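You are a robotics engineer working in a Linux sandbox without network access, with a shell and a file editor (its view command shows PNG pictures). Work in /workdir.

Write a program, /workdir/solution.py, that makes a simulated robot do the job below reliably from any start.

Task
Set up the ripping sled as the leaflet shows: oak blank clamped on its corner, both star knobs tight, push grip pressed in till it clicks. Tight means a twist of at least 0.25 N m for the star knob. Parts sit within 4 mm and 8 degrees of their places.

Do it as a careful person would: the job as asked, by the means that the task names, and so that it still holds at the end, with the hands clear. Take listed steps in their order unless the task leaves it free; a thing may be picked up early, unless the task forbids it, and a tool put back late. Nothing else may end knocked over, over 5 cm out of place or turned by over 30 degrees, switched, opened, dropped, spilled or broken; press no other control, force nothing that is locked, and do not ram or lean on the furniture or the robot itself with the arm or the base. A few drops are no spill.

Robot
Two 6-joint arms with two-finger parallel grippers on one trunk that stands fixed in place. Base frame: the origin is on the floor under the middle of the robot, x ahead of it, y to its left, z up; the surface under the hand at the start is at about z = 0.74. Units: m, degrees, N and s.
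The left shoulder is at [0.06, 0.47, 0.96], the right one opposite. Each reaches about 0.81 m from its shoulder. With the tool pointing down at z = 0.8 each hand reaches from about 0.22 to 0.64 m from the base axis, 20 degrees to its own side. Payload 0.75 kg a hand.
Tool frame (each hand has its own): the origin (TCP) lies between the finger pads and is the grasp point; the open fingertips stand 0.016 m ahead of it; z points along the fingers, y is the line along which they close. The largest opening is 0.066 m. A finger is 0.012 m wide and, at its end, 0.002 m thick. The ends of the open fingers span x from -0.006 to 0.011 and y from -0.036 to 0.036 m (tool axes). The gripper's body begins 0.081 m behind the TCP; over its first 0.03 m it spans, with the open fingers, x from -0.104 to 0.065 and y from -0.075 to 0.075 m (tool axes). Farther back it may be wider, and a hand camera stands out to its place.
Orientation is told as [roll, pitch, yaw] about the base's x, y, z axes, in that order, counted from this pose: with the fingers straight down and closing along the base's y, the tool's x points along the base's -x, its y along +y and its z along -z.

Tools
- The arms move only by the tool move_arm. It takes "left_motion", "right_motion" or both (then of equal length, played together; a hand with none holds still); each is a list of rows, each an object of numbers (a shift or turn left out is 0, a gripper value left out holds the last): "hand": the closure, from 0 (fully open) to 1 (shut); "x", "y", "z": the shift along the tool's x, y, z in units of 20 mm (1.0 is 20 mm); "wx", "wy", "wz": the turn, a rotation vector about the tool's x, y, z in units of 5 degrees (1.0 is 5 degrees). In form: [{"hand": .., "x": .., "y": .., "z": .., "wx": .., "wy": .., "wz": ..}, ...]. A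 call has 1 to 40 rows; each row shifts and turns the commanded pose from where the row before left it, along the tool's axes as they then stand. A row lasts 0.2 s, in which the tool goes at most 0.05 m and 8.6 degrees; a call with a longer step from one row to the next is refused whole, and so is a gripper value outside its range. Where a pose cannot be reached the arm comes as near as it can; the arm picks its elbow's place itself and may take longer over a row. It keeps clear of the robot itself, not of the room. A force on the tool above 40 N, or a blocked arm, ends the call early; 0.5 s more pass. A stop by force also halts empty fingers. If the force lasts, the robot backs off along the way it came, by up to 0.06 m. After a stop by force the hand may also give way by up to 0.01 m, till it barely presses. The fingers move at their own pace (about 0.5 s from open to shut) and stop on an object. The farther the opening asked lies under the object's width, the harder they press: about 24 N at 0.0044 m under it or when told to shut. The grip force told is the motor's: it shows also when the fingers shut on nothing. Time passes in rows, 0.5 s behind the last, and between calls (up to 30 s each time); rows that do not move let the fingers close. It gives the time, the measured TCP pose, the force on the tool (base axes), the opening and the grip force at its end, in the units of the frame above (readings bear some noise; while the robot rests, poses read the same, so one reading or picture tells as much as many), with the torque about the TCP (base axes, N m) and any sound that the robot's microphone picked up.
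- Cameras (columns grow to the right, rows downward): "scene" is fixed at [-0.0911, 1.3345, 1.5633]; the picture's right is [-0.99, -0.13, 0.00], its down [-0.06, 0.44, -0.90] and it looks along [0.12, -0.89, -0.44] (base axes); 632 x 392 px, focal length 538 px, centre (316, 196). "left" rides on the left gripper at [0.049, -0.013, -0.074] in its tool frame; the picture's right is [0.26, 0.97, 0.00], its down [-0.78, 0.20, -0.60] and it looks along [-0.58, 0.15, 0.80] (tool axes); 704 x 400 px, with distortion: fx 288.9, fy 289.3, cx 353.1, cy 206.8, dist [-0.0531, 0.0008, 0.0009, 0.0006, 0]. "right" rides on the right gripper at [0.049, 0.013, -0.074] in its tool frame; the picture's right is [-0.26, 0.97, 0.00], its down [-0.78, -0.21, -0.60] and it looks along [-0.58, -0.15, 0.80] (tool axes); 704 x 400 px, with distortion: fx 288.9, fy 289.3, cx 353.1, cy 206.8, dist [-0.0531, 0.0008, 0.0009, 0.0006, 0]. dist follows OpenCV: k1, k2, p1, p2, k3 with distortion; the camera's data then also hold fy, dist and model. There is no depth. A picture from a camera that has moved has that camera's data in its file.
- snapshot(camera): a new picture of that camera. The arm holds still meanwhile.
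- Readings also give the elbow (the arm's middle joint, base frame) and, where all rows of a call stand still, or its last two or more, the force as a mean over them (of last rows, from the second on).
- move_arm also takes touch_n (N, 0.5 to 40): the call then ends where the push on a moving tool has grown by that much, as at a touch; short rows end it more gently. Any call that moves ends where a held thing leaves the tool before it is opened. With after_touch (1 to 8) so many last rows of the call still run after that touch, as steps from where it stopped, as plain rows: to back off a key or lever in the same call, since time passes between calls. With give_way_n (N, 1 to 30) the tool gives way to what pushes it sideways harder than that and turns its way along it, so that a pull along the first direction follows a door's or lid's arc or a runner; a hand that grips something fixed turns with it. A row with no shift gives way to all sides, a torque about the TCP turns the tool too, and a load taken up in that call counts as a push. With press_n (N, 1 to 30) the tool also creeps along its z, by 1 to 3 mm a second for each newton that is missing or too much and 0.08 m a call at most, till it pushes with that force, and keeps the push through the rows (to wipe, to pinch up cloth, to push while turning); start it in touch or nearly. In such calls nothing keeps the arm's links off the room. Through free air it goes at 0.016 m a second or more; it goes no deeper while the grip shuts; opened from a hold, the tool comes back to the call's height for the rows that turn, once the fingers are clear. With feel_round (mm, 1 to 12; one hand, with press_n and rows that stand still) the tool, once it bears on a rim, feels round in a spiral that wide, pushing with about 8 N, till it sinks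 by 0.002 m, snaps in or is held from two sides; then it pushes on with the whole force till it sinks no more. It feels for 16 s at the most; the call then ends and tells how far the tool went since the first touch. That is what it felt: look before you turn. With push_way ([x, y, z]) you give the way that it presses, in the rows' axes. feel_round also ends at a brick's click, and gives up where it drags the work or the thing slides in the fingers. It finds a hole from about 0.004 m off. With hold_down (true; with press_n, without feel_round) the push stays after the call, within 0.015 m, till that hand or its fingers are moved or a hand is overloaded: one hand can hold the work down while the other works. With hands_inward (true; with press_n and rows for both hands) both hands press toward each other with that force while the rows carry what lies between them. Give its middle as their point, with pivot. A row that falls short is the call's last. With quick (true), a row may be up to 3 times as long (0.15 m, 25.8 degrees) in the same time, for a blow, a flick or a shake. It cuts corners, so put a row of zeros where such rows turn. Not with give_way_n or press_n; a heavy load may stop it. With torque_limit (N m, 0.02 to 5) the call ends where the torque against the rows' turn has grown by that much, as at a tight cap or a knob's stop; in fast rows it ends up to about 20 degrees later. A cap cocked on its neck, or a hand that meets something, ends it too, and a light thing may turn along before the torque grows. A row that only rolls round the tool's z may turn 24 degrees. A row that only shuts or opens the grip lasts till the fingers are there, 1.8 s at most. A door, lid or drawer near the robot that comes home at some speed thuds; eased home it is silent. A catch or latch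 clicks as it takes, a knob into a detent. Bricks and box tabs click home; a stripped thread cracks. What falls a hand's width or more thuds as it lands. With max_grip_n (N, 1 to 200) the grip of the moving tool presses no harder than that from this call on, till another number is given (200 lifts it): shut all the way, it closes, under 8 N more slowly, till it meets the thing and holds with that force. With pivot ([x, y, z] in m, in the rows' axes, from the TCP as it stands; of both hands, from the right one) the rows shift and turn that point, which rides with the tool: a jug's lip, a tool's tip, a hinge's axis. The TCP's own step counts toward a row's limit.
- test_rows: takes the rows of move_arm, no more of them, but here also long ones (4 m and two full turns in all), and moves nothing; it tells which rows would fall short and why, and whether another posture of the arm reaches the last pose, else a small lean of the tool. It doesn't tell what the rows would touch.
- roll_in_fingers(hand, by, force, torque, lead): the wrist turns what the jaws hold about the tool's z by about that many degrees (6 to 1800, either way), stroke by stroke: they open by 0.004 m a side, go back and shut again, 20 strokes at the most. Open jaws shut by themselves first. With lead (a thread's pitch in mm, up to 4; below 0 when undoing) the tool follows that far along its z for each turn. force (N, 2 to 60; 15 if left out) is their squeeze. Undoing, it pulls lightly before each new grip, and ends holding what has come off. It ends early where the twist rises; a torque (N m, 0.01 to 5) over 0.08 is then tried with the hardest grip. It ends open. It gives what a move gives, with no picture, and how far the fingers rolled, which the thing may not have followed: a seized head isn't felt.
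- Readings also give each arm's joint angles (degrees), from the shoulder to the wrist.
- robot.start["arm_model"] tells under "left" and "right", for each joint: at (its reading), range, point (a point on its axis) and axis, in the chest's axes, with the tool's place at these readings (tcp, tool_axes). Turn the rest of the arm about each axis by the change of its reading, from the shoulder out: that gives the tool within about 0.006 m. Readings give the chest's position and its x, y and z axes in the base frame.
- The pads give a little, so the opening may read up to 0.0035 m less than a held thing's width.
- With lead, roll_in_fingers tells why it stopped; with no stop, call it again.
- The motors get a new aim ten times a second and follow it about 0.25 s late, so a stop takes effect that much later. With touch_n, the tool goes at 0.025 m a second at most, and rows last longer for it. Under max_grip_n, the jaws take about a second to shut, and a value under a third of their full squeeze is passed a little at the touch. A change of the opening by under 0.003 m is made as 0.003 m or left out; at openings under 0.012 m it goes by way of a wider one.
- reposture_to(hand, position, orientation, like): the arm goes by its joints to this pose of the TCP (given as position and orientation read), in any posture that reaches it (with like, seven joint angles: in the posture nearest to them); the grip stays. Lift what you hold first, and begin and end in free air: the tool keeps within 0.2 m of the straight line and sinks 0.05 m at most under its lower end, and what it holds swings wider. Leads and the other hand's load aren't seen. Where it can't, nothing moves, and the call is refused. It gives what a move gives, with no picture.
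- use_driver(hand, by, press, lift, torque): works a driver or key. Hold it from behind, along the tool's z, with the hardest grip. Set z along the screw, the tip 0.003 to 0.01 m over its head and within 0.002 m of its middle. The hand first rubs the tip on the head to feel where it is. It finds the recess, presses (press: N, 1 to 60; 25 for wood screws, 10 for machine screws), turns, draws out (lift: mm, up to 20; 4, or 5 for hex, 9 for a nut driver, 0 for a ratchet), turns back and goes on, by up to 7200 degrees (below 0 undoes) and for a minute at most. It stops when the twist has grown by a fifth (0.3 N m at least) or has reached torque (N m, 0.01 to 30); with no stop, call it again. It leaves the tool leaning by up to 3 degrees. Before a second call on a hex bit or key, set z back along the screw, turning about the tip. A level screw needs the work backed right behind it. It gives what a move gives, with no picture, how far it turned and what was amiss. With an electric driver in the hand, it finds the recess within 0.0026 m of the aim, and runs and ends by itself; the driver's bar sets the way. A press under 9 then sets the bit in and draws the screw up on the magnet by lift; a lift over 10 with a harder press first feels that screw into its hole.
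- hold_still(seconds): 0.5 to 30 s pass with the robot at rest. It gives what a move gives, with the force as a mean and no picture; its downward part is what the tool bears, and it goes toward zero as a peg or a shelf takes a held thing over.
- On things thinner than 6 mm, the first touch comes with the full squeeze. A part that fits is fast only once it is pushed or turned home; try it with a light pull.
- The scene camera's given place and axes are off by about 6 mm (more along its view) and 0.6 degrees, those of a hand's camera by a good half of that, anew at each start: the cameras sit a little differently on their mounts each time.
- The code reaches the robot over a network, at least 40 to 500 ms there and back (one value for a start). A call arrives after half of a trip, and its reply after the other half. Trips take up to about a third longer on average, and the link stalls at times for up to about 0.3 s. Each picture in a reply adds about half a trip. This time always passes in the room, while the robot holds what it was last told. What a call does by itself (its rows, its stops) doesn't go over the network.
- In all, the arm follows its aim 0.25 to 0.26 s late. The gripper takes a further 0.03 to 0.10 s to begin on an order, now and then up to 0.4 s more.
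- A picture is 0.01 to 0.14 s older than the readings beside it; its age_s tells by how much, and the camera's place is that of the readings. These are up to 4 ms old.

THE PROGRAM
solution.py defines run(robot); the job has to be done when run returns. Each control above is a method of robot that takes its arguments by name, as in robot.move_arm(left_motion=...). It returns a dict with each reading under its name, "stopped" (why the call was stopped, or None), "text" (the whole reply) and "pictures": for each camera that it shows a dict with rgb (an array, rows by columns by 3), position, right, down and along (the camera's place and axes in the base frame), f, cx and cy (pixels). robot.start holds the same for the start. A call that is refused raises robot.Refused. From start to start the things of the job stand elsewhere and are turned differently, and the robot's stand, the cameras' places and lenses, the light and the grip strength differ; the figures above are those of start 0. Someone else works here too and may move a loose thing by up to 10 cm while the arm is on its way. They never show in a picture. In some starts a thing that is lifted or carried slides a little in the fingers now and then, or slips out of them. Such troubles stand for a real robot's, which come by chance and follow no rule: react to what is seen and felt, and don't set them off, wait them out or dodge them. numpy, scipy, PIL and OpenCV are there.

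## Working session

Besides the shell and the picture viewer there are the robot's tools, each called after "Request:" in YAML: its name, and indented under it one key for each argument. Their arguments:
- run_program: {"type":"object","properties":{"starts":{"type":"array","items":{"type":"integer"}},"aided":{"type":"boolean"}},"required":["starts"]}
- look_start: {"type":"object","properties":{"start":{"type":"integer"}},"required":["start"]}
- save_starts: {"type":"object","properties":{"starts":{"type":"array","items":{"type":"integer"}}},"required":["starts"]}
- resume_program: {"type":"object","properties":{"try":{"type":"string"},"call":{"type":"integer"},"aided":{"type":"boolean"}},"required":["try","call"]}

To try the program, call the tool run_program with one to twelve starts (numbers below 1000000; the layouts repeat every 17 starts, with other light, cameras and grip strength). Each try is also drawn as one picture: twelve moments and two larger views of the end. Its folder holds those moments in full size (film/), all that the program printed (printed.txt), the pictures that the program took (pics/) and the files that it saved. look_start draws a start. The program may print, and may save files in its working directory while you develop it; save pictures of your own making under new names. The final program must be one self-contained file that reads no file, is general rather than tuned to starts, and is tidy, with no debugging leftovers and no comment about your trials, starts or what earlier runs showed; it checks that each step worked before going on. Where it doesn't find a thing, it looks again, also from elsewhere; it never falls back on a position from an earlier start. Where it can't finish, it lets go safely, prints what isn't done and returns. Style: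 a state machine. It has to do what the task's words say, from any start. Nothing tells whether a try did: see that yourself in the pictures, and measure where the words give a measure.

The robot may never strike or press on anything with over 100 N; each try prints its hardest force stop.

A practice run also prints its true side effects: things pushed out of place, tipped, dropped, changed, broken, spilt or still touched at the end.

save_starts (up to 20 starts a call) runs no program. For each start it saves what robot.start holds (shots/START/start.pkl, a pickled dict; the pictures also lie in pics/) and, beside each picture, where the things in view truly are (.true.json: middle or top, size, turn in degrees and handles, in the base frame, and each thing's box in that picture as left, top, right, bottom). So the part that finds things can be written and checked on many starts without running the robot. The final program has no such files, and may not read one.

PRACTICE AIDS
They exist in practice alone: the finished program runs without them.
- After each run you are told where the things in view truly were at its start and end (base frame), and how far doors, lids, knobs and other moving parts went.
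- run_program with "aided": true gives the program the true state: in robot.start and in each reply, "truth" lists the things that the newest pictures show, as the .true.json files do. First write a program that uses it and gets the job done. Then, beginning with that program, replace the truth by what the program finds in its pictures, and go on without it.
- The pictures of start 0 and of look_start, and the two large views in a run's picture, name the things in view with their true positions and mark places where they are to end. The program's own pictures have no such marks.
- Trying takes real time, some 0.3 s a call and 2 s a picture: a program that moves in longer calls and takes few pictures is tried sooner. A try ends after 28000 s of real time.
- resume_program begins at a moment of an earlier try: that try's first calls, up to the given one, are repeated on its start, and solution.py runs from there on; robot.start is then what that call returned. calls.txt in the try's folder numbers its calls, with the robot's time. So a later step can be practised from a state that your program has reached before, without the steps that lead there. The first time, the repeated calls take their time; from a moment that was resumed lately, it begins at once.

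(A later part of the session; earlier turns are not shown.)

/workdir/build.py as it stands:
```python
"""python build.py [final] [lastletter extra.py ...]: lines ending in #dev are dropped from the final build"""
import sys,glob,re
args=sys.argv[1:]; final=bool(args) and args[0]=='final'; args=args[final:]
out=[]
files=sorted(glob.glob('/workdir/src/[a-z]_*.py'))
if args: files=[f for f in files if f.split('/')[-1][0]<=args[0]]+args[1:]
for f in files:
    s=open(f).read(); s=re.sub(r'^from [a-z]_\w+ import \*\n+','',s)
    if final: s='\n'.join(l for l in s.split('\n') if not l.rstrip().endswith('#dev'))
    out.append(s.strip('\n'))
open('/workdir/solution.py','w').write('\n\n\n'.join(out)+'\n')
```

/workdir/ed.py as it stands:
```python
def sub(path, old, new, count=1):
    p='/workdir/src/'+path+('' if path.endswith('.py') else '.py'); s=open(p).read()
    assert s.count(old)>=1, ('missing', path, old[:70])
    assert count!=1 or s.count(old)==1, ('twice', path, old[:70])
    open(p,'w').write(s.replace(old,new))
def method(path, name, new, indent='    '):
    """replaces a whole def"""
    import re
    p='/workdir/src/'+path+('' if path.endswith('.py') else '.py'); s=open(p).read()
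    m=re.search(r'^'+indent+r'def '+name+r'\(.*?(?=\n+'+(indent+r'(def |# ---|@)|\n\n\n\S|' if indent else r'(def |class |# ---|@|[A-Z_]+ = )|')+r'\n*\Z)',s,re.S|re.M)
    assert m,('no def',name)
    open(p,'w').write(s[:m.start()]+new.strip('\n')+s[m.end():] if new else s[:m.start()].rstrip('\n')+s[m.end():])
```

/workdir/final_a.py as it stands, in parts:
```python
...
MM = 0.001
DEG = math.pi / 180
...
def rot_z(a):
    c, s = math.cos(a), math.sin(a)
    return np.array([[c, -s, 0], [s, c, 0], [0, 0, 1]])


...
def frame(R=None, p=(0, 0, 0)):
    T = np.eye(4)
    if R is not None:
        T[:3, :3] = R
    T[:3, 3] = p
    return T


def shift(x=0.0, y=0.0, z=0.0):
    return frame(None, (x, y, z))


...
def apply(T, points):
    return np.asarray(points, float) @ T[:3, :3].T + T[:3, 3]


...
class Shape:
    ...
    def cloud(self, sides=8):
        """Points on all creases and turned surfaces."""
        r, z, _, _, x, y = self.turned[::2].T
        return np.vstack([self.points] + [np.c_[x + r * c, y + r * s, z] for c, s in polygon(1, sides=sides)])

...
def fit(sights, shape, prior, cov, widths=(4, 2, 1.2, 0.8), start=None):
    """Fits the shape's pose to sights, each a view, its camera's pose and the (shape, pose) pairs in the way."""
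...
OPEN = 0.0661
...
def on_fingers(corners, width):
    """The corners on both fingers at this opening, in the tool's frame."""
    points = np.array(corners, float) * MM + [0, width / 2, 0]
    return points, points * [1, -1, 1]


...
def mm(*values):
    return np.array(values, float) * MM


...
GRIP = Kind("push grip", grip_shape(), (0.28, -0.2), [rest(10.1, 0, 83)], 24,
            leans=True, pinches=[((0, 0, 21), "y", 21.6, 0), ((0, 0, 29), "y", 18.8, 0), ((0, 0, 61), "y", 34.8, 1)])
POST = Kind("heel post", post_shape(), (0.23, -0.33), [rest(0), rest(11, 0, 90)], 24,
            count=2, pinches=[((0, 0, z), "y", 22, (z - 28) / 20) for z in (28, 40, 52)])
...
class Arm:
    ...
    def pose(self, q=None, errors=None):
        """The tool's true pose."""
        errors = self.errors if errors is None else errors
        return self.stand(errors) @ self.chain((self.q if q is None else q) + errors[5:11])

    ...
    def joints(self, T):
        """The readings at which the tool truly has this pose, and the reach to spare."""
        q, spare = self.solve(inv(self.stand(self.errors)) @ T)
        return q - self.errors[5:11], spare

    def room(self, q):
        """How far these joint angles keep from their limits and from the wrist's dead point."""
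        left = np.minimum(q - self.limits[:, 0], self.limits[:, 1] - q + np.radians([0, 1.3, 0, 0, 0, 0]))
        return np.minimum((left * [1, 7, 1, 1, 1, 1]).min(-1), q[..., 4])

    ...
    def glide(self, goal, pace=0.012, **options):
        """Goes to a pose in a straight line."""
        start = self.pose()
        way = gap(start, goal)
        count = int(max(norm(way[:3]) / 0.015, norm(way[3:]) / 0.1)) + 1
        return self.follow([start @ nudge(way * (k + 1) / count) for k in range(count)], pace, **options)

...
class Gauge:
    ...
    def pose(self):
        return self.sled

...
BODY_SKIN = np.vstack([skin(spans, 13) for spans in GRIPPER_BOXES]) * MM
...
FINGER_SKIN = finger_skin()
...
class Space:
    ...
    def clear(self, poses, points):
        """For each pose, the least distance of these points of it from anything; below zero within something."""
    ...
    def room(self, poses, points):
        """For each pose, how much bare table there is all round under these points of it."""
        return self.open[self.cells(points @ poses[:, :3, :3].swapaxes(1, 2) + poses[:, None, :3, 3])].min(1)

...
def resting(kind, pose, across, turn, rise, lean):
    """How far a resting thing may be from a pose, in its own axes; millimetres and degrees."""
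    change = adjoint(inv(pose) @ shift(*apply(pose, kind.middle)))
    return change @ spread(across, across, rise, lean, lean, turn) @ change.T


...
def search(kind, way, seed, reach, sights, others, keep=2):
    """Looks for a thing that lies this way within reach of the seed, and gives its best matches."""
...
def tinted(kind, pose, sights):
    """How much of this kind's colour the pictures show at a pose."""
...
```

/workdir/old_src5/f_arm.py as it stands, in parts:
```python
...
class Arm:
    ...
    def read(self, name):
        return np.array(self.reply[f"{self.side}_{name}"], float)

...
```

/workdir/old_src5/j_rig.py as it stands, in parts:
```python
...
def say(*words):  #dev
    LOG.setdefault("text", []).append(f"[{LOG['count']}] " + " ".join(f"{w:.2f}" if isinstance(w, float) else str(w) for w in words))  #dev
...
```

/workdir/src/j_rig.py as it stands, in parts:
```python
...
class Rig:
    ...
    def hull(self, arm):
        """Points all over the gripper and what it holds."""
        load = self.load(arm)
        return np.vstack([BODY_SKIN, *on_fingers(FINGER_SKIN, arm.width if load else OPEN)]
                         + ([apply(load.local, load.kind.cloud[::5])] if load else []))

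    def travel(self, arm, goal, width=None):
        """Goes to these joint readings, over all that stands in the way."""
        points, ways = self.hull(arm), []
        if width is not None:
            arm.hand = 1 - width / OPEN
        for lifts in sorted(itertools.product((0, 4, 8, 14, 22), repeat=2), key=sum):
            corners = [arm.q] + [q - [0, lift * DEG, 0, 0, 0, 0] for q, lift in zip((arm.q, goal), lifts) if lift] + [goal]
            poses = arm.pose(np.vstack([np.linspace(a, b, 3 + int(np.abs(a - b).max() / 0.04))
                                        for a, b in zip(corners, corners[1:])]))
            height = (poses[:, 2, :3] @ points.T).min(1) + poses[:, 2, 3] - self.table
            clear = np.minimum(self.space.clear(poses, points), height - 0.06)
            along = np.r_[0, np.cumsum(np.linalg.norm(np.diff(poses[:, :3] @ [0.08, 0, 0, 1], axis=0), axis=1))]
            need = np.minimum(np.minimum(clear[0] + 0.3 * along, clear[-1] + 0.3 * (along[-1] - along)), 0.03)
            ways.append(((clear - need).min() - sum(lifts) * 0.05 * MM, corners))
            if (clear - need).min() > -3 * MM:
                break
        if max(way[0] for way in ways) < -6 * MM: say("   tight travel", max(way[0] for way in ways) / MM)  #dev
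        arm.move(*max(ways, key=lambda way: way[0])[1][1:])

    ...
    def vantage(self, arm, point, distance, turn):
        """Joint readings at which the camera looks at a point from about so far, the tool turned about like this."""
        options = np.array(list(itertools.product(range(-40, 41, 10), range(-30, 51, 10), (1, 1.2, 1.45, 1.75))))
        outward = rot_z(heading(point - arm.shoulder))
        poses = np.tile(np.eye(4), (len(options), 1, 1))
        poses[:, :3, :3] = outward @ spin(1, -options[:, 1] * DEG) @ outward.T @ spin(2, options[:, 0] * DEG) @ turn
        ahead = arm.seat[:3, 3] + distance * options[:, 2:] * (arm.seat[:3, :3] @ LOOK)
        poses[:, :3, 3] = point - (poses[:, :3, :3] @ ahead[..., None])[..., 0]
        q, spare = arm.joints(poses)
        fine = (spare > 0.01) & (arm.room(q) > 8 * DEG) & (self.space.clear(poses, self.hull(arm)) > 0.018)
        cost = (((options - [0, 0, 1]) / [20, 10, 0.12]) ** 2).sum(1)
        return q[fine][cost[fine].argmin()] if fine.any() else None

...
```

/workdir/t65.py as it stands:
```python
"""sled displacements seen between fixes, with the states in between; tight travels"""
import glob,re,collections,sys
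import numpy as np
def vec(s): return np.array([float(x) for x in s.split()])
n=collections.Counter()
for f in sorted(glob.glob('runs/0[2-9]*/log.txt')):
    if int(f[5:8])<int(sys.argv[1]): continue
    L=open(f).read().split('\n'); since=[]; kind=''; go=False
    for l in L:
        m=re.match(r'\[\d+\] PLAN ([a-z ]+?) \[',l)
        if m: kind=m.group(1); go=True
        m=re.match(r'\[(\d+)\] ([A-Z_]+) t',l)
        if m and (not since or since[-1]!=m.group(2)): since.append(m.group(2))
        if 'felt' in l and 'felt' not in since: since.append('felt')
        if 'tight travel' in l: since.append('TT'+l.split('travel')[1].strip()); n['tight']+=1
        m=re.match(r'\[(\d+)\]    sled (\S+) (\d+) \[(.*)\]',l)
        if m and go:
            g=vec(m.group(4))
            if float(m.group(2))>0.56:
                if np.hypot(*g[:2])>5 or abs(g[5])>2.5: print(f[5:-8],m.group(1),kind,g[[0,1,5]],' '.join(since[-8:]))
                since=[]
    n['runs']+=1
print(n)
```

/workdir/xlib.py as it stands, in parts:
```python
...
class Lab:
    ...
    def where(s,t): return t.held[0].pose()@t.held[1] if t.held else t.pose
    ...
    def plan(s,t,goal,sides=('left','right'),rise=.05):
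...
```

```bash
cd /workdir && cat ed.py && cat > e8.py <<'E'
from ed import *
method('j_rig','hull','''    def hull(self, arm, widths):
        """Points all over the gripper and what it holds; the fingers are at these openings if it holds nothing."""
        load = self.load(arm)
        fingers = [finger for width in ([arm.width] if load else widths) for finger in on_fingers(FINGER_SKIN, width)]
        return np.vstack([BODY_SKIN, *fingers] + ([apply(load.local, load.kind.cloud[::5])] if load else []))

    def rise(self, arm, points):
        """Lifts the hand straight up, as far as the arm can, till these points of it are clear of all around."""
        poses = np.array([shift(z=z) @ arm.pose() for z in np.arange(7) * 10 * MM])
        q, spare = arm.joints(poses)
        within = np.logical_and.accumulate((spare > 3 * MM) & (arm.room(q) > 6 * DEG))
        steps = np.where(within, np.minimum(self.space.clear(poses, points), 9 * MM), -np.inf).argmax()
        if steps:
            say("   rise", steps, self.space.clear(poses, points) / MM)  #dev
            arm.glide(poses[steps])
''')
sub('j_rig','''        points, ways = self.hull(arm), []
''','''        points, ways = self.hull(arm, [arm.width] if width is None else np.linspace(arm.width, width, 4)), []
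        self.rise(arm, points)
''')
sub('j_rig','self.space.clear(poses, self.hull(arm)) > 0.018','self.space.clear(poses, self.hull(arm, [OPEN])) > 0.018')
E
./py e8.py; grep -n "hull(" src/*.py; sed -n 50,95p src/j_rig.py
cat >> t64.py <<'E'
print('from the right pose')
for a,n in ((411,418),(439,442),(598,601)):
    v,cam=load(n); va,ca=load(a)
    p=shift(0.3566,-0.096,0.741)@frame(rot_z(-49*DEG))@shift(*-apply(way,POST.middle)[:2])@way
    m0=fit([(va,ca,[])],POST.shape,p,resting(POST,p,4,4,2,1),(6,4,2,1.2,.8,.8))
    m=max((fit([(v,cam,[])],POST.shape,shift(x,y)@m0.pose,resting(POST,p,4,4,3,3),(6,4,2,1.2,.8,.8)) for x in mm(-4,0,4) for y in mm(-4,0,4)),key=lambda m:m.sureness)
    print(n,'first %.2f'%m0.sureness,'score %.2f weakest %.2f sure %.2f'%(m.score,m.weakest,m.sureness),m.count,apply(m.pose,POST.middle)/MM)
E
./py t64.py | tail -4
grep -h "locate" runs/0[34]*/log.txt | sed -E 's/^\[[0-9]+\] +locate //' | awk '{k=$1; i=2; while ($i !~ /^[0-9]/) {k=k" "$i; i++}; print k"\t"$(i+1)}' | sort | awk -F'\t' '{n[$1]++; if (n[$1]<=8) s[$1]=s[$1]" "$2} END {for (k in n) print k, n[k], s[k]}'
```

```text
def sub(path, old, new, count=1):
    p='/workdir/src/'+path+('' if path.endswith('.py') else '.py'); s=open(p).read()
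    assert s.count(old)>=1, ('missing', path, old[:70])
    assert count!=1 or s.count(old)==1, ('twice', path, old[:70])
    open(p,'w').write(s.replace(old,new))
def method(path, name, new, indent='    '):
    """replaces a whole def"""
    import re
    p='/workdir/src/'+path+('' if path.endswith('.py') else '.py'); s=open(p).read()
    m=re.search(r'^'+indent+r'def '+name+r'\(.*?(?=\n+'+(indent+r'(def |# ---|@)|\n\n\n\S|' if indent else r'(def |class |# ---|@|[A-Z_]+ = )|')+r'\n*\Z)',s,re.S|re.M)
    assert m,('no def',name)
    open(p,'w').write(s[:m.start()]+new.strip('\n')+s[m.end():] if new else s[:m.start()].rstrip('\n')+s[m.end():])
src/j_rig.py:58:    def hull(self, arm, widths):
src/j_rig.py:76:        points, ways = self.hull(arm, [arm.width] if width is None else np.linspace(arm.width, width, 4)), []
src/j_rig.py:114:        fine = (spare > 0.01) & (arm.room(q) > 8 * DEG) & (self.space.clear(poses, self.hull(arm, [OPEN])) > 0.018)
        self.space = self.chart(but)

    def other(self, arm):
        return self.arms[1 - self.arms.index(arm)]

    def load(self, arm):
        return next((thing for thing in self.things if thing.carrier is arm), None)

    def hull(self, arm, widths):
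        """Points all over the gripper and what it holds; the fingers are at these openings if it holds nothing."""
        load = self.load(arm)
        fingers = [finger for width in ([arm.width] if load else widths) for finger in on_fingers(FINGER_SKIN, width)]
        return np.vstack([BODY_SKIN, *fingers] + ([apply(load.local, load.kind.cloud[::5])] if load else []))

    def rise(self, arm, points):
        """Lifts the hand straight up, as far as the arm can, till these points of it are clear of all around."""
        poses = np.array([shift(z=z) @ arm.pose() for z in np.arange(7) * 10 * MM])
        q, spare = arm.joints(poses)
        within = np.logical_and.accumulate((spare > 3 * MM) & (arm.room(q) > 6 * DEG))
        steps = np.where(within, np.minimum(self.space.clear(poses, points), 9 * MM), -np.inf).argmax()
        if steps:
            say("   rise", steps, self.space.clear(poses, points) / MM)  #dev
            arm.glide(poses[steps])

    def travel(self, arm, goal, width=None):
        """Goes to these joint readings, over all that stands in the way."""
        points, ways = self.hull(arm, [arm.width] if width is None else np.linspace(arm.width, width, 4)), []
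        self.rise(arm, points)
        if width is not None:
            arm.hand = 1 - width / OPEN
        for lifts in sorted(itertools.product((0, 4, 8, 14, 22), repeat=2), key=sum):
            corners = [arm.q] + [q - [0, lift * DEG, 0, 0, 0, 0] for q, lift in zip((arm.q, goal), lifts) if lift] + [goal]
            poses = arm.pose(np.vstack([np.linspace(a, b, 3 + int(np.abs(a - b).max() / 0.04))
                                        for a, b in zip(corners, corners[1:])]))
            height = (poses[:, 2, :3] @ points.T).min(1) + poses[:, 2, 3] - self.table
            clear = np.minimum(self.space.clear(poses, points), height - 0.06)
            along = np.r_[0, np.cumsum(np.linalg.norm(np.diff(poses[:, :3] @ [0.08, 0, 0, 1], axis=0), axis=1))]
            need = np.minimum(np.minimum(clear[0] + 0.3 * along, clear[-1] + 0.3 * (along[-1] - along)), 0.03)
            ways.append(((clear - need).min() - sum(lifts) * 0.05 * MM, corners))
            if (clear - need).min() > -3 * MM:
                break
        if max(way[0] for way in ways) < -6 * MM: say("   tight travel", max(way[0] for way in ways) / MM)  #dev
        arm.move(*max(ways, key=lambda way: way[0])[1][1:])

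    def park(self, arm):
        goal = arm.joints(frame(rot_z(-0.3 * arm.sign) @ DOWN, arm.shoulder + [0.27, 0.02 * arm.sign, 0.09]))[0]
from the right pose
418 first 0.53 score 0.48 weakest 0.42 sure 0.42 245 [355.  -95.9 753.5]
442 first 0.50 score 0.50 weakest 0.48 sure 0.46 204 [365.6 -97.4 761.1]
601 first 0.47 score 0.50 weakest 0.47 sure 0.45 207 [365.7 -97.6 761. ]
washer 218  0.08 0.21 0.24 0.46 0.46 0.47 0.48 0.49
heel post 100  0.12 0.24 0.45 0.46 0.48 0.48 0.48 0.51
push grip 75  0.50 0.50 0.51 0.51 0.54 0.55 0.56 0.57
clamp bar 132  0.26 0.51 0.51 0.57 0.58 0.59 0.60 0.60
star knob 69  0.45 0.53 0.55 0.55 0.56 0.56 0.57 0.58
end stop 95  0.29 0.46 0.47 0.47 0.50 0.52 0.52 0.57
blank 44  0.52 0.55 0.56 0.56 0.56 0.58 0.58 0.59
vee block 103  0.35 0.37 0.45 0.46 0.48 0.49 0.51 0.53
```

```bash
cd /workdir && grep -E "locate .* 0\.[0-9]+ 0\.([0-3][0-9]|4[0-5]) " runs/0[34]*/log.txt | sed -E 's/ +/ /g' | cut -c1-140; grep -B8 -A3 -E "locate vee block 0\.[0-9]+ 0\.3[57] " runs/0[34]*/log.txt | sed -E 's/ +/ /g' | cut -c1-170; sed -n '/def locate/,/^    def behold/p' src/j_rig.py
```

```text
runs/032_start146/log.txt:[977] locate washer 0.46 0.21 18 [ 7. -6. 1.3 0.5 -0.2 0. ]
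runs/032_start146/log.txt:[997] locate washer 0.10 0.08 104 [-0.4 -1.6 0. 0. 0. 0. ]
runs/035_start142/log.txt:[815] locate washer 0.30 0.24 104 [ 6.9 -7.9 -2.4 1.3 -0.9 -0.1]
runs/037_start153/log.txt:[412] locate clamp bar 0.32 0.26 421 [-0. 0. -0.1 0. -0. -0. ]
runs/037_start154/log.txt:[374] locate heel post 0.14 0.12 219 [ 1.1 -12.9 0.1 -0. 0. 0. ]
runs/037_start156/log.txt:[120] locate vee block 0.46 0.37 496 [-0. 0. -0. -0. -0. 0.]
runs/037_start158/log.txt:[133] locate vee block 0.53 0.45 374 [-0.5 0.4 -1.2 0. -0. -0.3]
runs/040_start159/log.txt:[584] locate heel post 0.32 0.24 203 [11.7 -1.6 -0.1 0.1 -0.1 0. ]
runs/040_start159/log.txt:[607] locate heel post 0.54 0.45 465 [-0.2 0. -0.3 -0.1 -0.3 0. ]
runs/040_start162/log.txt:[152] locate end stop 0.39 0.29 366 [ 2.2 -1.6 1.9 -4.7 -5.4 1.1]
runs/040_start163/log.txt:[67] locate vee block 0.45 0.35 496 [-0. -0. -0.4 -0. 0.1 -0. ]
runs/044_start170/log.txt:[837] locate star knob 0.49 0.45 403 [ 0. 0.6 1.5 0.2 -0.1 -0.5]
runs/037_start156/log.txt-[108] lower [-1.4 0.4 -0.6] [-0.2 0.2 0.3] [-0.1 0.9 0.3 0.1 -0.5 -0.1]
runs/037_start156/log.txt-[110] lower [-0.2 -1.1 -0.7] [-0. -0.1 0.3] [ 0. 1.2 0.7 -0.1 -0.1 0.1]
runs/037_start156/log.txt-[110] set down [ 1.1 -0.2 -0.7 -0. -0.1 0.3]
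runs/037_start156/log.txt-[113] CHOOSE t 235
runs/037_start156/log.txt-[113] PLAN vee block [399.8 23.9 753.4] right tilt 6 > 6 pad [ 0. 0. 15.] cost 0.71 to [ 508.6 -143.9 751.5]
runs/037_start156/log.txt-[113] FETCH t 235
runs/037_start156/log.txt-[117] locate vee block 0.85 0.77 248 [ 0.3 0.3 -0. -0. -0. 0.5]
runs/037_start156/log.txt-[120] askew 0.46 0.46 [ 0. -0. -0.1 -0.1 -0. 0. ]
runs/037_start156/log.txt:[120] locate vee block 0.46 0.37 496 [-0. 0. -0. -0. -0. 0.]
runs/037_start156/log.txt-[120] TROUBLE the vee block isn't where it was 
runs/037_start156/log.txt-[120] RECOVER t 250
runs/037_start156/log.txt-[123] WRITE_OFF t 255
--
runs/040_start163/log.txt-[60] next star knob 0.35 0.33 [595.7 500.3 751.9]
runs/040_start163/log.txt-[60] found washer 0.85 0.83 [ 336.9 -255.7 754.9] lying 0
runs/040_start163/log.txt-[60] found washer 0.73 0.72 [ 379.5 -250. 753.5] lying 1
runs/040_start163/log.txt-[60] CHOOSE t 106
runs/040_start163/log.txt-[60] PLAN vee block [301.2 227.8 756.5] left tilt 0 > 0 pad [ 0. 0. 15.] cost 0.41 to [460.5 99.5 754.2]
runs/040_start163/log.txt-[60] FETCH t 106
runs/040_start163/log.txt-[64] locate vee block 0.81 0.75 248 [ 0.4 -0.3 -0.6 -0. 0. -0.2]
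runs/040_start163/log.txt-[67] askew 0.45 0.45 [-0.1 -0.2 -0.7 -0.5 0.2 -0. ]
runs/040_start163/log.txt:[67] locate vee block 0.45 0.35 496 [-0. -0. -0.4 -0. 0.1 -0. ]
runs/040_start163/log.txt-[67] TROUBLE the vee block isn't where it was 
runs/040_start163/log.txt-[67] RECOVER t 147
runs/040_start163/log.txt-[70] WRITE_OFF t 151
    def locate(self, thing, sights):
        """Sets a resting thing's pose by pictures from close by, the newest first."""
        match = self.refit(thing, sights)
        shown("locate", (thing.kind, match.pose))  #dev
        newest = lay_over(thing.kind, match.pose, spread(1, 1, 1, 1, 1, 1), sights[:1], bodies(self.things, thing), (1.2, 0.8))
        mistaken = any(is_same(thing.kind, match.pose, other) for other in self.things if other is not thing)
        if match.sureness < 0.38 or newest.count > 30 and newest.score < 0.3 or mistaken:
            raise Lost(thing)
        sunk = self.table - apply(match.pose, thing.kind.cloud)[:, 2].min() if thing.kind is WASHER else 0
        thing.place(shift(z=max(sunk - 0.2 * MM, 0)) @ match.pose, thing.carrier)

    def behold(self, thing, sight):
```

```bash
cd /workdir && cat > e8.py <<'E'
from ed import *
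sub('j_rig','''        if match.sureness < 0.38 or newest.count > 30 and newest.score < 0.3 or mistaken:
''','''        # The outlines of turned wood are faint, so its colour counts as well.
        least = 0.31 if thing.kind in (POST, GRIP) and tinted(thing.kind, match.pose, sights[:1]) > 0.6 else 0.38
        if match.sureness < least or newest.count > 30 and newest.score < least - 0.08 or mistaken:
''')
E
./py e8.py; cat > t66.py <<'E'
import glob,re,collections
n=collections.Counter()
for f in sorted(glob.glob('runs/0[1-9]*/log.txt')):
    L=open(f).read().split('\n'); kind=None
    for i,l in enumerate(L):
        m=re.match(r'\[\d+\] PLAN ([a-z ]+?) \[',l)
        if m: kind=m.group(1); plan=l
        if 'set down' in l:
            nxt=next((k for k in L[i:] if 'locate '+kind in k),'')
            m=re.search(r'locate [a-z ]+ (\S+) (\S+)',nxt)
            n[kind]+=1
            if kind=='heel post' or m and float(m.group(2))<.4: print(f[5:-8],re.sub(r' +',' ',plan.split(']',2)[2])[:60],re.sub(r' +',' ',l),'|',re.sub(r' +',' ',nxt)[:90])
print(n)
E
./py t66.py
```

```text
021_start110  right tilt 25 ~ 24 pad [ 0. 0. 28.] cost 8.18 to [375. -25. [315] set down [-1.1 1. -0.2 0.1 0.8 0.6] | [322] locate heel post 0.77 217 [-1.9 2.1 -0.5 -0.1 0.1 -0. ]
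021_start112  right tilt 54 ~ 54 pad [ 0. 0. 52.] cost 13.65 to [325. -50 [344] set down [ 0. -1.4 -0.3 -0.6 0.2 -0. ] | [351] locate heel post 0.71 214 [ 0.2 0.2 -0.4 -0. -0.1 -0. ]
022_start127  right tilt 24 ~ 24 pad [ 0. 0. 28.] cost 8.17 to [375. -25. [365] set down [-3.1 -0.3 -0.1 -0.5 0.9 -0.2] | [372] locate heel post 0.68 217 [-0.5 -0.9 -0.5 -0.1 0.1 -0. ]
022_start132  right tilt 36 ~ 36 pad [ 0. 0. 28.] cost 18.93 to [342.6 13 [513] set down [ 0.3 0.4 1.6 0.1 -0.6 0.1] | [520] locate heel post 0.67 245 [ 0.6 1.3 -0.1 0.8 0. -0. ]
022_start135  right tilt 0 ~ 0 pad [ 0. 0. 28.] cost 7.43 to [300. -50. 7 [358] set down [ 0.2 -0.4 -0.5 -0.4 -0.2 0. ] | [365] locate heel post 0.73 217 [-0.8 0.9 -0.4 0.1 0.1 -0. ]
023_start0  left tilt 25 ~ 12 pad [-0. 0. 28.] cost 13.97 to [432.4 318 [769] set down [ 1. -0.8 -0.3 -0. -0.5 -0.1] | [775] locate heel post 0.53 246 [ 0.2 -0.2 -0.5 0.3 -0.5 -0. ]
023_start3  right tilt 1 ~ 18 pad [ 0. 0. 28.] cost 16.08 to [400. 12.6 [808] set down [-0.3 0.9 2. 0.1 -0.3 0.3] | [814] locate heel post 0.78 214 [ 0.3 0.4 -0.4 0.1 0.1 0. ]
025_start19  left tilt 31 ~ 30 pad [ 0. 0. 28.] cost 19.23 to [432.4 118 [433] set down [ 0.5 -1.2 0.3 0.2 -0.3 -0.6] | [440] locate heel post 0.60 0.50 239 [ 0.5 0.4 -0.5 -0.4 0.1 -0. ]
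025_start26  right tilt 33 ~ 12 pad [ 0. 0. 28.] cost 14.47 to [350. 37. [473] set down [ 1.2 0.5 1.6 0.8 -0.2 0.1] | [480] locate heel post 0.52 0.47 247 [ 2.7 -3.4 -0. 2. 1.1 -0. ]
026_start137  right tilt 24 ~ 24 pad [ 0. 0. 28.] cost 7.94 to [375. 100. [373] set down [ 1.9 -0.4 -0.5 0.1 -0.4 0. ] | [380] locate heel post 0.77 0.67 217 [ 1.3 -1. -0.2 -0.1 -0. 0. ]
026_start141  left tilt 0 ~ 0 pad [ 0. 0. 15.] cost 3.94 to [325. 100. 74 [112] set down [ 0.5 -0.1 -0.2 -0.2 0.1 0. ] | [119] locate vee block 0.18 0.13 175 [-10.3 3.7 -0.1 0. 0. 0.1]
028_start138  right tilt 6 ~ 6 pad [ 0. -0. 28.] cost 6.14 to [275. -50.  [623] set down [-1.1 -0.5 -0.6 -0.1 0.1 0.3] | [653] locate heel post 0.77 0.65 218 [ 0.3 -1.7 -0.2 -0. 0. 0. ]
029_start142  right tilt 18 ~ 18 pad [ 0. -0. 28.] cost 7.68 to [325. -75 [374] set down [ 0.2 0.3 -0.3 -0.3 0.3 0.1] | [381] locate heel post 0.73 0.64 198 [-0.8 -1.7 -0. 0. -0.1 0. ]
029_start143  right tilt 42 ~ 42 pad [ 0. -0. 40.] cost 11.28 to [ 325. - [344] set down [-0.1 -1.5 -0.7 -0.2 -0.3 0.4] | [351] locate heel post 0.77 0.67 217 [ 0.7 0.1 -0.6 0. 0.1 0. ]
032_start146  left tilt 12 ~ 12 pad [ 0. 0. 28.] cost 6.56 to [325. 200.  [782] set down [ 0.9 -1.7 -0.4 -0.4 -0.8 0.1] | [821] locate heel post 0.79 0.70 217 [ 0.8 0.2 -0.3 -0.1 -0. -0. ]Traceback (most recent call last):
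  File "/workdir/t66.py", line 9, in <module>
    nxt=next((k for k in L[i:] if 'locate '+kind in k),'')
  File "/workdir/t66.py", line 9, in <genexpr>
    nxt=next((k for k in L[i:] if 'locate '+kind in k),'')
                                  ~~~~~~~~~^~~~~
TypeError: can only concatenate str (not "NoneType") to str
```

```bash
cd /workdir && python build.py && ./py lint.py
```

```text
unused ['os', 'rebuild', 'persistent_id', 'persistent_load']
unknown attrs ['BINS', 'CELL', 'FAR', 'LAYER', 'LIFT', 'MOST_SEARCHES', 'MOST_STATES', 'MOST_STOPS', 'MOST_TROUBLES', 'SCATTER', 'X', '__dict__']
long lines []
```

Request:
run_program:
  starts: [183,184,185,186,187,188]

```text
start 183: the program ran to its end; ended at 2341 s after 1237 calls; force stops 0; side effects: none; picture: runs/047_start183/film.png
truly, at the start (base frame, m): vee block middle [0.365, 0.221, 0.755], turned 60.0 degrees; end stop middle [0.618, 0.229, 0.766], turned -177.0 degrees; heel post middle [0.677, -0.384, 0.777], turned 162.0 degrees; clamp bar middle [0.509, 0.225, 0.748], turned 10.0 degrees; washer middle [0.322, -0.36, 0.753], turned -90.0 degrees; vee block middle [0.443, 0.153, 0.755], turned 101.0 degrees; end stop middle [0.347, 0.152, 0.766], turned 114.0 degrees; heel post middle [0.526, -0.292, 0.777], turned 163.0 degrees; clamp bar middle [0.638, -0.083, 0.748], turned 16.0 degrees; washer middle [0.378, -0.36, 0.753], turned -90.0 degrees; short oak blank middle [0.346, -0.169, 0.755], turned -102.0 degrees; star knob middle [0.336, -0.415, 0.751], turned 113.0 degrees; star knob middle [0.652, -0.314, 0.751], turned 56.0 degrees; push grip middle [0.651, -0.238, 0.755], turned -139.0 degrees; ripping sled middle [0.492, -0.075, 0.79], turned -90.0 degrees
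truly, at the end (base frame, m): vee block middle [0.452, -0.15, 0.768], turned -90.0 degrees; heel post middle [0.526, -0.01, 0.785], turned -167.0 degrees; clamp bar middle [0.489, -0.011, 0.818], turned -88.0 degrees; washer middle [0.494, -0.15, 0.827], turned -99.0 degrees; end stop middle [0.451, -0.209, 0.773], turned 90.0 degrees; heel post middle [0.527, -0.15, 0.785], turned -134.0 degrees; clamp bar middle [0.489, -0.15, 0.818], turned -90.0 degrees; short oak blank middle [0.452, -0.078, 0.79], turned -90.0 degrees; star knob middle [0.493, -0.01, 0.84], turned -154.0 degrees; star knob middle [0.493, -0.15, 0.84], turned -37.0 degrees; push grip middle [0.521, -0.08, 0.787], turned -152.0 degrees
The sled is set up.
[102]    SLID clamp bar 0.70 157 [ 8.2 -0.5  7.4 -0.1  0.6 -1.3] [0.51, 0.69, 0.7, 0.69]
[460]    SLID blank 0.68 121 [ 3.1  0.3 -0.9 -1.7 -0.2  0.1] [0.49, 0.68, 0.6, 0.45]
[776]    TWIST 0.52 after 8.50 in all 2210.84
[1190]    TWIST 0.33 after 49.54 in all 2214.21
[1216]    TWIST 0.66 after 21.62 in all 2300.01
[1233]    TWIST 0.51 after 11.70 in all 2222.54
[1237] END cpu 470 t 2341

start 184: the program ran to its end; ended at 2159 s after 1228 calls; force stops 0; side effects: none; picture: runs/047_start184/film.png
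truly, at the start (base frame, m): vee block middle [0.328, 0.41, 0.755], turned 152.0 degrees; end stop middle [0.393, 0.001, 0.766], turned 3.0 degrees; heel post middle [0.285, 0.012, 0.777], turned -85.0 degrees; clamp bar middle [0.628, 0.088, 0.748], turned 2.0 degrees; washer middle [0.322, -0.26, 0.753], turned -90.0 degrees; vee block middle [0.487, 0.302, 0.755], turned 115.0 degrees; end stop middle [0.406, 0.301, 0.766], turned -177.0 degrees; heel post middle [0.448, -0.186, 0.777], turned -110.0 degrees; clamp bar middle [0.716, 0.315, 0.748], turned 141.0 degrees; washer middle [0.366, -0.262, 0.753], turned -89.0 degrees; short oak blank middle [0.341, -0.026, 0.755], turned -94.0 degrees; star knob middle [0.559, -0.186, 0.751], turned -74.0 degrees; star knob middle [0.665, -0.277, 0.751], turned 133.0 degrees; push grip middle [0.619, -0.162, 0.755], turned 157.0 degrees; ripping sled middle [0.492, 0.025, 0.79], turned -90.0 degrees; rubber ring middle [0.538, 0.432, 0.744], turned -90.0 degrees
truly, at the end (base frame, m): vee block middle [0.456, 0.094, 0.768], turned -90.0 degrees; end stop middle [0.454, -0.104, 0.773], turned 90.0 degrees; heel post middle [0.531, 0.093, 0.785], turned 125.0 degrees; clamp bar middle [0.494, 0.093, 0.818], turned -90.0 degrees; vee block middle [0.455, -0.046, 0.768], turned -90.0 degrees; end stop middle [0.456, 0.153, 0.773], turned -90.0 degrees; clamp bar middle [0.492, -0.047, 0.818], turned -91.0 degrees; washer middle [0.498, 0.093, 0.827], turned 142.0 degrees; short oak blank middle [0.456, 0.024, 0.79], turned -90.0 degrees; star knob middle [0.498, 0.094, 0.84], turned 131.0 degrees; star knob middle [0.497, -0.046, 0.84], turned 52.0 degrees; push grip middle [0.525, 0.024, 0.787], turned -146.0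 degrees; rubber ring middle [0.538, 0.432, 0.744], turned -90.0 degrees; rubber ring middle [0.538, 0.5, 0.744], turned -90.0 degrees; rubber ring middle [0.538, 0.568, 0.744], turned -90.0 degrees; rubber ring middle [0.602, 0.432, 0.744], turned -90.0 degrees
The sled is set up.
[204] TROUBLE the push grip isn't where it was 
[862]    TWIST 0.61 after 5.14 in all 2291.87
[1082]    TWIST 0.12 after 47.78 in all 1952.68
[1115]    TWIST 0.12 after 48.38 in all 2015.45
[1144]    TWIST 0.11 after 48.26 in all 2103.56
[1176]    TWIST 0.11 after 49.21 in all 2153.36
[1207]    TWIST 0.47 after 45.27 in all 2207.51
[1224]    TWIST 0.61 after 4.84 in all 2296.72
[1228] END cpu 147 t 2158

start 185: the program ran to its end; ended at 1827 s after 1106 calls; force stops 0; side effects: none; picture: runs/047_start185/film.png
truly, at the start (base frame, m): vee block middle [0.563, 0.194, 0.755], turned -11.0 degrees; end stop middle [0.345, 0.157, 0.766], turned -142.0 degrees; heel post middle [0.643, -0.189, 0.777], turned -75.0 degrees; clamp bar middle [0.377, 0.302, 0.748], turned 11.0 degrees; washer middle [0.327, -0.309, 0.753], turned -100.0 degrees; vee block middle [0.402, 0.398, 0.755], turned 143.0 degrees; end stop middle [0.476, 0.192, 0.766], turned -163.0 degrees; heel post middle [0.625, -0.05, 0.777], turned -76.0 degrees; clamp bar middle [0.642, 0.066, 0.748], turned -135.0 degrees; washer middle [0.378, -0.31, 0.753], turned -90.0 degrees; short oak blank middle [0.334, -0.039, 0.755], turned 77.0 degrees; star knob middle [0.327, -0.232, 0.751], turned 15.0 degrees; star knob middle [0.518, -0.241, 0.751], turned 125.0 degrees; push grip middle [0.691, -0.336, 0.755], turned -13.0 degrees; rubber ring middle [0.538, 0.382, 0.744], turned -90.0 degrees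; rubber ring middle [0.602, 0.382, 0.744], turned -90.0 degrees
truly, at the end (base frame, m): vee block middle [0.442, 0.05, 0.768], turned -86.0 degrees; end stop middle [0.456, -0.149, 0.773], turned -86.0 degrees; heel post middle [0.527, -0.084, 0.785], turned -71.0 degrees; clamp bar middle [0.48, 0.053, 0.818], turned -87.0 degrees; vee block middle [0.452, -0.09, 0.768], turned 94.0 degrees; end stop middle [0.438, 0.109, 0.773], turned 95.0 degrees; heel post middle [0.518, 0.055, 0.785], turned 51.0 degrees; clamp bar middle [0.49, -0.087, 0.818], turned -84.0 degrees; washer middle [0.483, 0.053, 0.827], turned 138.0 degrees; short oak blank middle [0.447, -0.022, 0.79], turned -86.0 degrees; star knob middle [0.484, 0.053, 0.84], turned -107.0 degrees; star knob middle [0.493, -0.087, 0.84], turned -127.0 degrees; push grip middle [0.517, -0.015, 0.787], turned 160.0 degrees; rubber ring middle [0.538, 0.45, 0.744], turned -90.0 degrees; rubber ring middle [0.538, 0.518, 0.744], turned -90.0 degrees; rubber ring middle [0.538, 0.382, 0.744], turned -90.0 degrees
The sled is set up.
[348]    SLID heel post 0.72 129 [ 2.5 -1.3  2.2  2.3  7.6  1.4] [0.56, 0.56, 0.72, 0.38]
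[797]    TWIST 0.57 after 15.01 in all 2216.89
[1048]    TWIST 0.11 after 47.52 in all 2047.00
[1082]    TWIST 0.58 after 29.41 in all 2220.44
[1102]    TWIST 0.54 after 21.59 in all 2238.48
[1106] END cpu 131 t 1827

start 186: the program ran to its end; ended at 2125 s after 1252 calls; force stops 0; side effects: none; picture: runs/047_start186/film.png
truly, at the start (base frame, m): vee block middle [0.637, 0.079, 0.755], turned -40.0 degrees; end stop middle [0.493, 0.224, 0.766], turned -128.0 degrees; heel post middle [0.436, -0.181, 0.777], turned 45.0 degrees; clamp bar middle [0.406, 0.46, 0.748], turned -128.0 degrees; washer middle [0.322, -0.26, 0.753], turned -90.0 degrees; vee block middle [0.331, 0.308, 0.755], turned 76.0 degrees; end stop middle [0.573, 0.261, 0.766], turned -158.0 degrees; heel post middle [0.654, -0.1, 0.777], turned -176.0 degrees; clamp bar middle [0.484, 0.316, 0.748], turned -26.0 degrees; washer middle [0.383, -0.258, 0.753], turned -92.0 degrees; short oak blank middle [0.328, 0.039, 0.755], turned -74.0 degrees; star knob middle [0.335, -0.154, 0.751], turned -50.0 degrees; star knob middle [0.599, -0.169, 0.751], turned 20.0 degrees; push grip middle [0.596, -0.296, 0.755], turned -45.0 degrees; ripping sled middle [0.492, 0.025, 0.79], turned -90.0 degrees; rubber ring middle [0.538, 0.432, 0.744], turned -90.0 degrees
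truly, at the end (base frame, m): end stop middle [0.459, 0.15, 0.773], turned -92.0 degrees; heel post middle [0.533, 0.089, 0.785], turned 13.0 degrees; vee block middle [0.458, 0.091, 0.768], turned 89.0 degrees; end stop middle [0.452, -0.107, 0.773], turned 88.0 degrees; heel post middle [0.529, -0.05, 0.785], turned 169.0 degrees; clamp bar middle [0.496, 0.089, 0.818], turned -91.0 degrees; washer middle [0.5, 0.089, 0.827], turned 111.0 degrees; short oak blank middle [0.456, 0.022, 0.79], turned -91.0 degrees; star knob middle [0.499, 0.09, 0.84], turned -113.0 degrees; push grip middle [0.526, 0.019, 0.787], turned 173.0 degrees; rubber ring middle [0.538, 0.432, 0.744], turned -90.0 degrees; rubber ring middle [0.538, 0.5, 0.744], turned -90.0 degrees; rubber ring middle [0.538, 0.568, 0.744], turned -90.0 degrees; rubber ring middle [0.602, 0.432, 0.744], turned -90.0 degrees; rubber ring middle [0.602, 0.5, 0.744], turned -90.0 degrees; rubber ring middle [0.602, 0.568, 0.744], turned -90.0 degrees
The sled is set up.
[878]    TWIST 0.09 after 48.32 in all 2047.09
[910]    TWIST 0.58 after 8.06 in all 2239.41
[1137]    TWIST 0.09 after 49.81 in all 2061.80
[1169]    TWIST 0.10 after 49.49 in all 2125.74
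[1198]    TWIST 0.22 after 48.33 in all 2177.84
[1230]    TWIST 0.47 after 43.98 in all 2227.56
[1248]    TWIST 0.56 after 8.27 in all 2247.68
[1252] END cpu 137 t 2125

start 187: the program ran to its end; ended at 1591 s after 929 calls; force stops 0; side effects: none; picture: runs/047_start187/film.png
truly, at the start (base frame, m): vee block middle [0.354, 0.306, 0.755], turned 127.0 degrees; end stop middle [0.27, 0.108, 0.766], turned -84.0 degrees; heel post middle [0.305, -0.371, 0.777], turned 108.0 degrees; clamp bar middle [0.601, 0.106, 0.748], turned 57.0 degrees; washer middle [0.272, -0.31, 0.753], turned -90.0 degrees; vee block middle [0.407, 0.209, 0.755], turned 29.0 degrees; end stop middle [0.309, 0.393, 0.766], turned -140.0 degrees; heel post middle [0.547, -0.241, 0.777], turned -81.0 degrees; clamp bar middle [0.589, 0.21, 0.748], turned -169.0 degrees; washer middle [0.328, -0.31, 0.753], turned -90.0 degrees; short oak blank middle [0.328, -0.055, 0.755], turned -88.0 degrees; star knob middle [0.494, -0.236, 0.751], turned -93.0 degrees; star knob middle [0.608, -0.154, 0.751], turned 36.0 degrees; push grip middle [0.364, -0.303, 0.755], turned 150.0 degrees; ripping sled middle [0.442, -0.025, 0.79], turned -90.0 degrees; rubber ring middle [0.488, 0.382, 0.744], turned -90.0 degrees
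truly, at the end (base frame, m): vee block middle [0.405, -0.095, 0.768], turned 90.0 degrees; heel post middle [0.48, 0.045, 0.785], turned 5.0 degrees; clamp bar middle [0.443, -0.095, 0.818], turned -89.0 degrees; vee block middle [0.405, 0.045, 0.768], turned 90.0 degrees; end stop middle [0.405, 0.104, 0.773], turned -90.0 degrees; heel post middle [0.481, -0.095, 0.785], turned -9.0 degrees; clamp bar middle [0.443, 0.045, 0.818], turned -89.0 degrees; short oak blank middle [0.405, -0.026, 0.79], turned -90.0 degrees; star knob middle [0.447, -0.095, 0.84], turned 143.0 degrees; star knob middle [0.447, 0.045, 0.84], turned -19.0 degrees; push grip middle [0.475, -0.025, 0.787], turned 170.0 degrees; rubber ring middle [0.488, 0.45, 0.744], turned -90.0 degrees; rubber ring middle [0.488, 0.382, 0.744], turned -90.0 degrees; rubber ring middle [0.488, 0.518, 0.744], turned -90.0 degrees; rubber ring middle [0.552, 0.45, 0.744], turned -90.0 degrees; rubber ring middle [0.552, 0.382, 0.744], turned -90.0 degrees
The sled is set up.
[120] TROUBLE the vee block isn't where it was 
[744]    TWIST 0.58 after 29.79 in all 2236.46
[909]    TWIST 0.51 after 25.16 in all 2228.64
[925]    TWIST 0.57 after 4.80 in all 2241.26
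[929] END cpu 130 t 1591

start 188: the program ran to its end; ended at 1699 s after 1043 calls; force stops 0; side effects: none; picture: runs/047_start188/film.png
truly, at the start (base frame, m): vee block middle [0.322, 0.223, 0.755], turned 28.0 degrees; end stop middle [0.659, 0.033, 0.766], turned 42.0 degrees; heel post middle [0.664, -0.232, 0.777], turned -154.0 degrees; clamp bar middle [0.644, 0.099, 0.748], turned -117.0 degrees; washer middle [0.322, -0.26, 0.753], turned -90.0 degrees; vee block middle [0.342, 0.369, 0.755], turned 88.0 degrees; end stop middle [0.438, 0.259, 0.766], turned 153.0 degrees; heel post middle [0.431, -0.191, 0.777], turned 36.0 degrees; clamp bar middle [0.495, 0.272, 0.748], turned 17.0 degrees; washer middle [0.378, -0.26, 0.753], turned -90.0 degrees; short oak blank middle [0.33, -0.013, 0.755], turned -74.0 degrees; star knob middle [0.646, -0.046, 0.751], turned 11.0 degrees; star knob middle [0.538, -0.178, 0.751], turned -15.0 degrees; push grip middle [0.688, -0.155, 0.755], turned -26.0 degrees; ripping sled middle [0.492, 0.025, 0.79], turned -90.0 degrees; rubber ring middle [0.538, 0.432, 0.744], turned -90.0 degrees
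truly, at the end (base frame, m): vee block middle [0.452, 0.098, 0.768], turned 91.0 degrees; end stop middle [0.455, -0.101, 0.773], turned -89.0 degrees; heel post middle [0.53, -0.041, 0.785], turned -151.0 degrees; clamp bar middle [0.492, -0.041, 0.818], turned -90.0 degrees; washer middle [0.494, 0.098, 0.827], turned 146.0 degrees; vee block middle [0.454, -0.042, 0.768], turned -89.0 degrees; end stop middle [0.451, 0.156, 0.773], turned 91.0 degrees; heel post middle [0.528, 0.099, 0.785], turned 113.0 degrees; clamp bar middle [0.49, 0.098, 0.818], turned -89.0 degrees; short oak blank middle [0.453, 0.027, 0.79], turned 91.0 degrees; star knob middle [0.494, 0.098, 0.84], turned -145.0 degrees; star knob middle [0.496, -0.042, 0.84], turned 50.0 degrees; push grip middle [0.523, 0.029, 0.787], turned 170.0 degrees; rubber ring middle [0.538, 0.432, 0.744], turned -90.0 degrees; rubber ring middle [0.538, 0.5, 0.744], turned -90.0 degrees; rubber ring middle [0.538, 0.568, 0.744], turned -90.0 degrees
The sled is set up.
[294]    SLID heel post 0.64 133 [-0.6 -0.3 -2.1  1.  -2.   0.4] [0.47, 0.57, 0.64, 0.56]
[787]    TWIST 0.52 after 5.29 in all 2229.77
[1021]    TWIST 0.57 after 8.94 in all 2204.55
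[1039]    TWIST 0.52 after 14.04 in all 2243.81
[1043] END cpu 165 t 1699
```

```bash
cd /workdir && ./py t65.py 47; for s in 183 184 185 186 187 188; do echo "== $s"; grep -B1 -E "rise|tight travel" runs/047_start$s/log.txt | grep -v "^--" | sed -E 's/ +/ /g' | cut -c1-90 | paste - - | head -24; done; grep -E "PLAN|TROUBLE" runs/047_start183/log.txt | sed -E 's/ +/ /g' | cut -c1-150
```

```text
047_start183 1222 star knob [-5.6 -1.9  1. ] SCREW TIGHTEN SCREW TIGHTEN TICK CHOOSE TIGHTEN
047_start185 1089 star knob [-7.4  9.9  3.8] SCREW TIGHTEN SCREW TIGHTEN TICK CHOOSE TIGHTEN
047_start186 931 star knob [-4.5 -5.1 -1.3] SCREW TIGHTEN SCREW TIGHTEN TICK CHOOSE FETCH CARRY
047_start188 802 star knob [-4.5  7.5  2.1] SCREW TIGHTEN TICK CHOOSE FETCH CARRY
Counter({'tight': 8, 'runs': 6})
== 183
[126] CARRY t 312	[126] tight travel -7.63
[171] FETCH t 385	[171] rise 1 [ 3.7 12.7 21.7 33.7 41.5 41.5 41.5]
[182] CARRY t 407	[182] tight travel -6.50
[236] CHECK t 502	[237] rise 1 [ 5. 14. 23. 35. 41.5 41.5 41.5]
[383] CHECK t 731	[384] rise 2 [ 5. 5. 11.9 20.9 29.9 39.2 41.5]
[416] CHECK t 781	[417] rise 2 [ 5. 8. 12.2 21.2 33.2 41.5 41.5]
[898] CARRY t 1774	[898] rise 1 [ 2.9 12.9 22.5 25.5 37.5 41.5 41.5]
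== 184
[71] CARRY t 167	[71] tight travel -7.92
[101] CARRY t 219	[101] tight travel -8.42
[157] CHECK t 309	[158] rise 1 [ 8. 17. 29. 38. 41.5 41.5 41.5]
[189] CHECK t 362	[190] rise 1 [ 2.6 11.6 23.6 32.7 41.5 41.5 41.5]
[327] CHECK t 588	[328] rise 2 [ 5. 5. 9.8 18.8 28.8 38.9 41.5]
[376] CHECK t 664	[377] rise 2 [ 5. 5. 11. 15.2 25.2 36.2 41.5]
== 185
[77] CARRY t 162	[77] tight travel -7.77
[191] CHECK t 330	[192] rise 1 [ 2.6 14.6 23.6 32.7 41.5 41.5 41.5]
[232] CHECK t 392	[233] rise 1 [ 8. 20. 29. 38. 41.5 41.5 41.5]
[272] CHECK t 451	[273] rise 2 [ 3.7 7.1 9.5 13.9 16.3 25. 34.3]
[330] CHECK t 531	[331] rise 2 [ 5. 5. 12.2 19.2 30.2 40.2 41.5]
[358] FETCH t 588	[358] rise 1 [ 6.1 13.2 23.3 32.3 41.5 41.5 41.5]
[398] CHECK t 650	[399] rise 2 [ 7.4 7.4 12.2 21.2 32.3 41.5 41.5]
== 186
[185] CHECK t 338	[186] rise 1 [ 5. 17. 26. 35. 41.5 41.5 41.5]
[218] FETCH t 395	[218] rise 1 [ 5. 14. 26. 35. 41.5 41.5 41.5]
[250] CHECK t 445	[251] rise 1 [ 5. 14. 26. 35. 41.5 41.5 41.5]
[331] CHECK t 574	[332] rise 4 [-8.3 1.5 6.1 7.1 13.8 22.8 31.1]
[374] CHECK t 652	[375] rise 2 [ 7.4 7.4 12.2 20.2 29.8 39.6 41.5]
[396] FETCH t 697	[396] rise 1 [ 6.1 12.1 15.9 24.9 36.9 41.5 41.5]
[424] CHECK t 749	[425] rise 2 [ 2.6 2.6 9.8 15.8 25.9 36.8 41.5]
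== 187
[71] CARRY t 155	[71] tight travel -7.06
[146] CARRY t 284	[146] tight travel -8.50
[195] CHECK t 357	[196] rise 1 [ 5.6 14.6 23.6 35.6 41.5 41.5 41.5]
[230] CHECK t 407	[231] rise 1 [ 8. 17. 29. 38. 41.5 41.5 41.5]
[333] CHECK t 557	[334] rise 2 [ 5. 5. 12.2 21.2 30.2 39.2 41.5]
[367] CHECK t 612	[368] rise 2 [ 5. 5. 9.1 15.3 21.3 33.3 38.6]
== 188
[119] CARRY t 215	[119] tight travel -8.36
[225] CHECK t 381	[226] rise 1 [ 5. 14. 26. 35. 41.5 41.5 41.5]
[310] CHECK t 506	[311] rise 3 [ 2.6 2.6 8.6 13.8 22.8 33.8 40.3]
[332] FETCH t 551	[332] rise 2 [ 7.4 7.4 14.6 21.6 30.6 41.5 41.5]
[360] CHECK t 597	[361] rise 2 [ 5. 5. 9.8 15.8 25.8 35.9 41.5]
[82] PLAN clamp bar [640.5 -81.5 743.3] right tilt 36 ~ 36 pad [-22. -0. 12.] cost 15.68 to [ 429. -300. 737.5]
[102] PLAN clamp bar [ 437.2 -298.8 799.5] right tilt 35 ~ 35 pad [-34.6 -0.3 9.9] cost 9.17 to [349. 53.9 737.5]
[112] PLAN vee block [443.7 155.3 752.5] left tilt 18 > 18 pad [ 0. 0. 15.] cost 1.75 to [460.8 -3.5 750.5]
[150] PLAN vee block [365.7 222.8 751.5] left tilt 42 ~ 48 pad [ 0. -0. 15.] cost 15.63 to [432.4 162.9 761.5]
[171] PLAN vee block [426.8 149.2 761.5] right tilt 42 > 48 pad [-15. 0. 19.] cost 6.45 to [ 460.5 -143.3 750.5]
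[202] PLAN end stop [619.9 229.9 762.4] left tilt 12 > 12 pad [ 0. 0. 26.] cost 0.29 to [461.1 55.7 744.5]
[244] PLAN end stop [347.7 154.8 763.8] right tilt 42 > 42 pad [ 0. -0. 25.7] cost 4.73 to [ 460.2 -201.2 744.5]
[293] PLAN push grip [ 651.2 -237. 752.9] right tilt 15 ~ 1 pad [ 0. 0. 29.] cost 7.47 to [ 436.8 -284.9 747.6]
[312] PLAN push grip [ 400.4 -274.9 752.3] right tilt 29 > 54 pad [ 0. 0. 29.] cost 4.73 to [529.7 -73.1 745.6]
[353] PLAN heel post [ 526.3 -290.7 776.1] right tilt 0 > 0 pad [ 0. 0. 28.] cost 0.00 to [ 535.6 -142.6 745.4]
[387] PLAN heel post [ 677.3 -383.1 775.1] right tilt 36 > 36 pad [ 0. 0. 28.] cost 2.54 to [535.8 -3.8 745.4]
[420] PLAN blank [ 346.4 -167.4 753.2] right tilt 0 > 45 pad [0. 0. 0.] cost 2.15 to [458.9 -73.6 787.5]
[472] PLAN clamp bar [351.5 51.6 745.4] right tilt 6 > 6 pad [0. 0. 8.5] cost 0.98 to [ 500.5 -143.6 808.5]
[507] PLAN clamp bar [510.2 226.7 745. ] left tilt 30 > 30 pad [0. 0. 8.5] cost 5.03 to [501.4 -3.4 808.5]
[550] PLAN washer [ 322.5 -358.4 752.1] right tilt 3 > 0 pad [0. 0. 1.] cost 0.65 to [ 501. -143. 824.5]
[586] PLAN washer [ 378. -358.4 753.1] right tilt 23 > 24 pad [0. 0. 1.] cost 1.89 to [501.8 -3.7 824.5]
[619] PLAN star knob [ 652.5 -313.3 749.1] right tilt 12 > 12 pad [ 0. 0. 18.] cost 0.28 to [ 500.9 -144.1 826. ]
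[866] PLAN star knob [ 336.4 -413. 749.5] right tilt 24 > 24 pad [ 0. 0. 18.] cost 1.58 to [501.6 -4.1 826. ]
```

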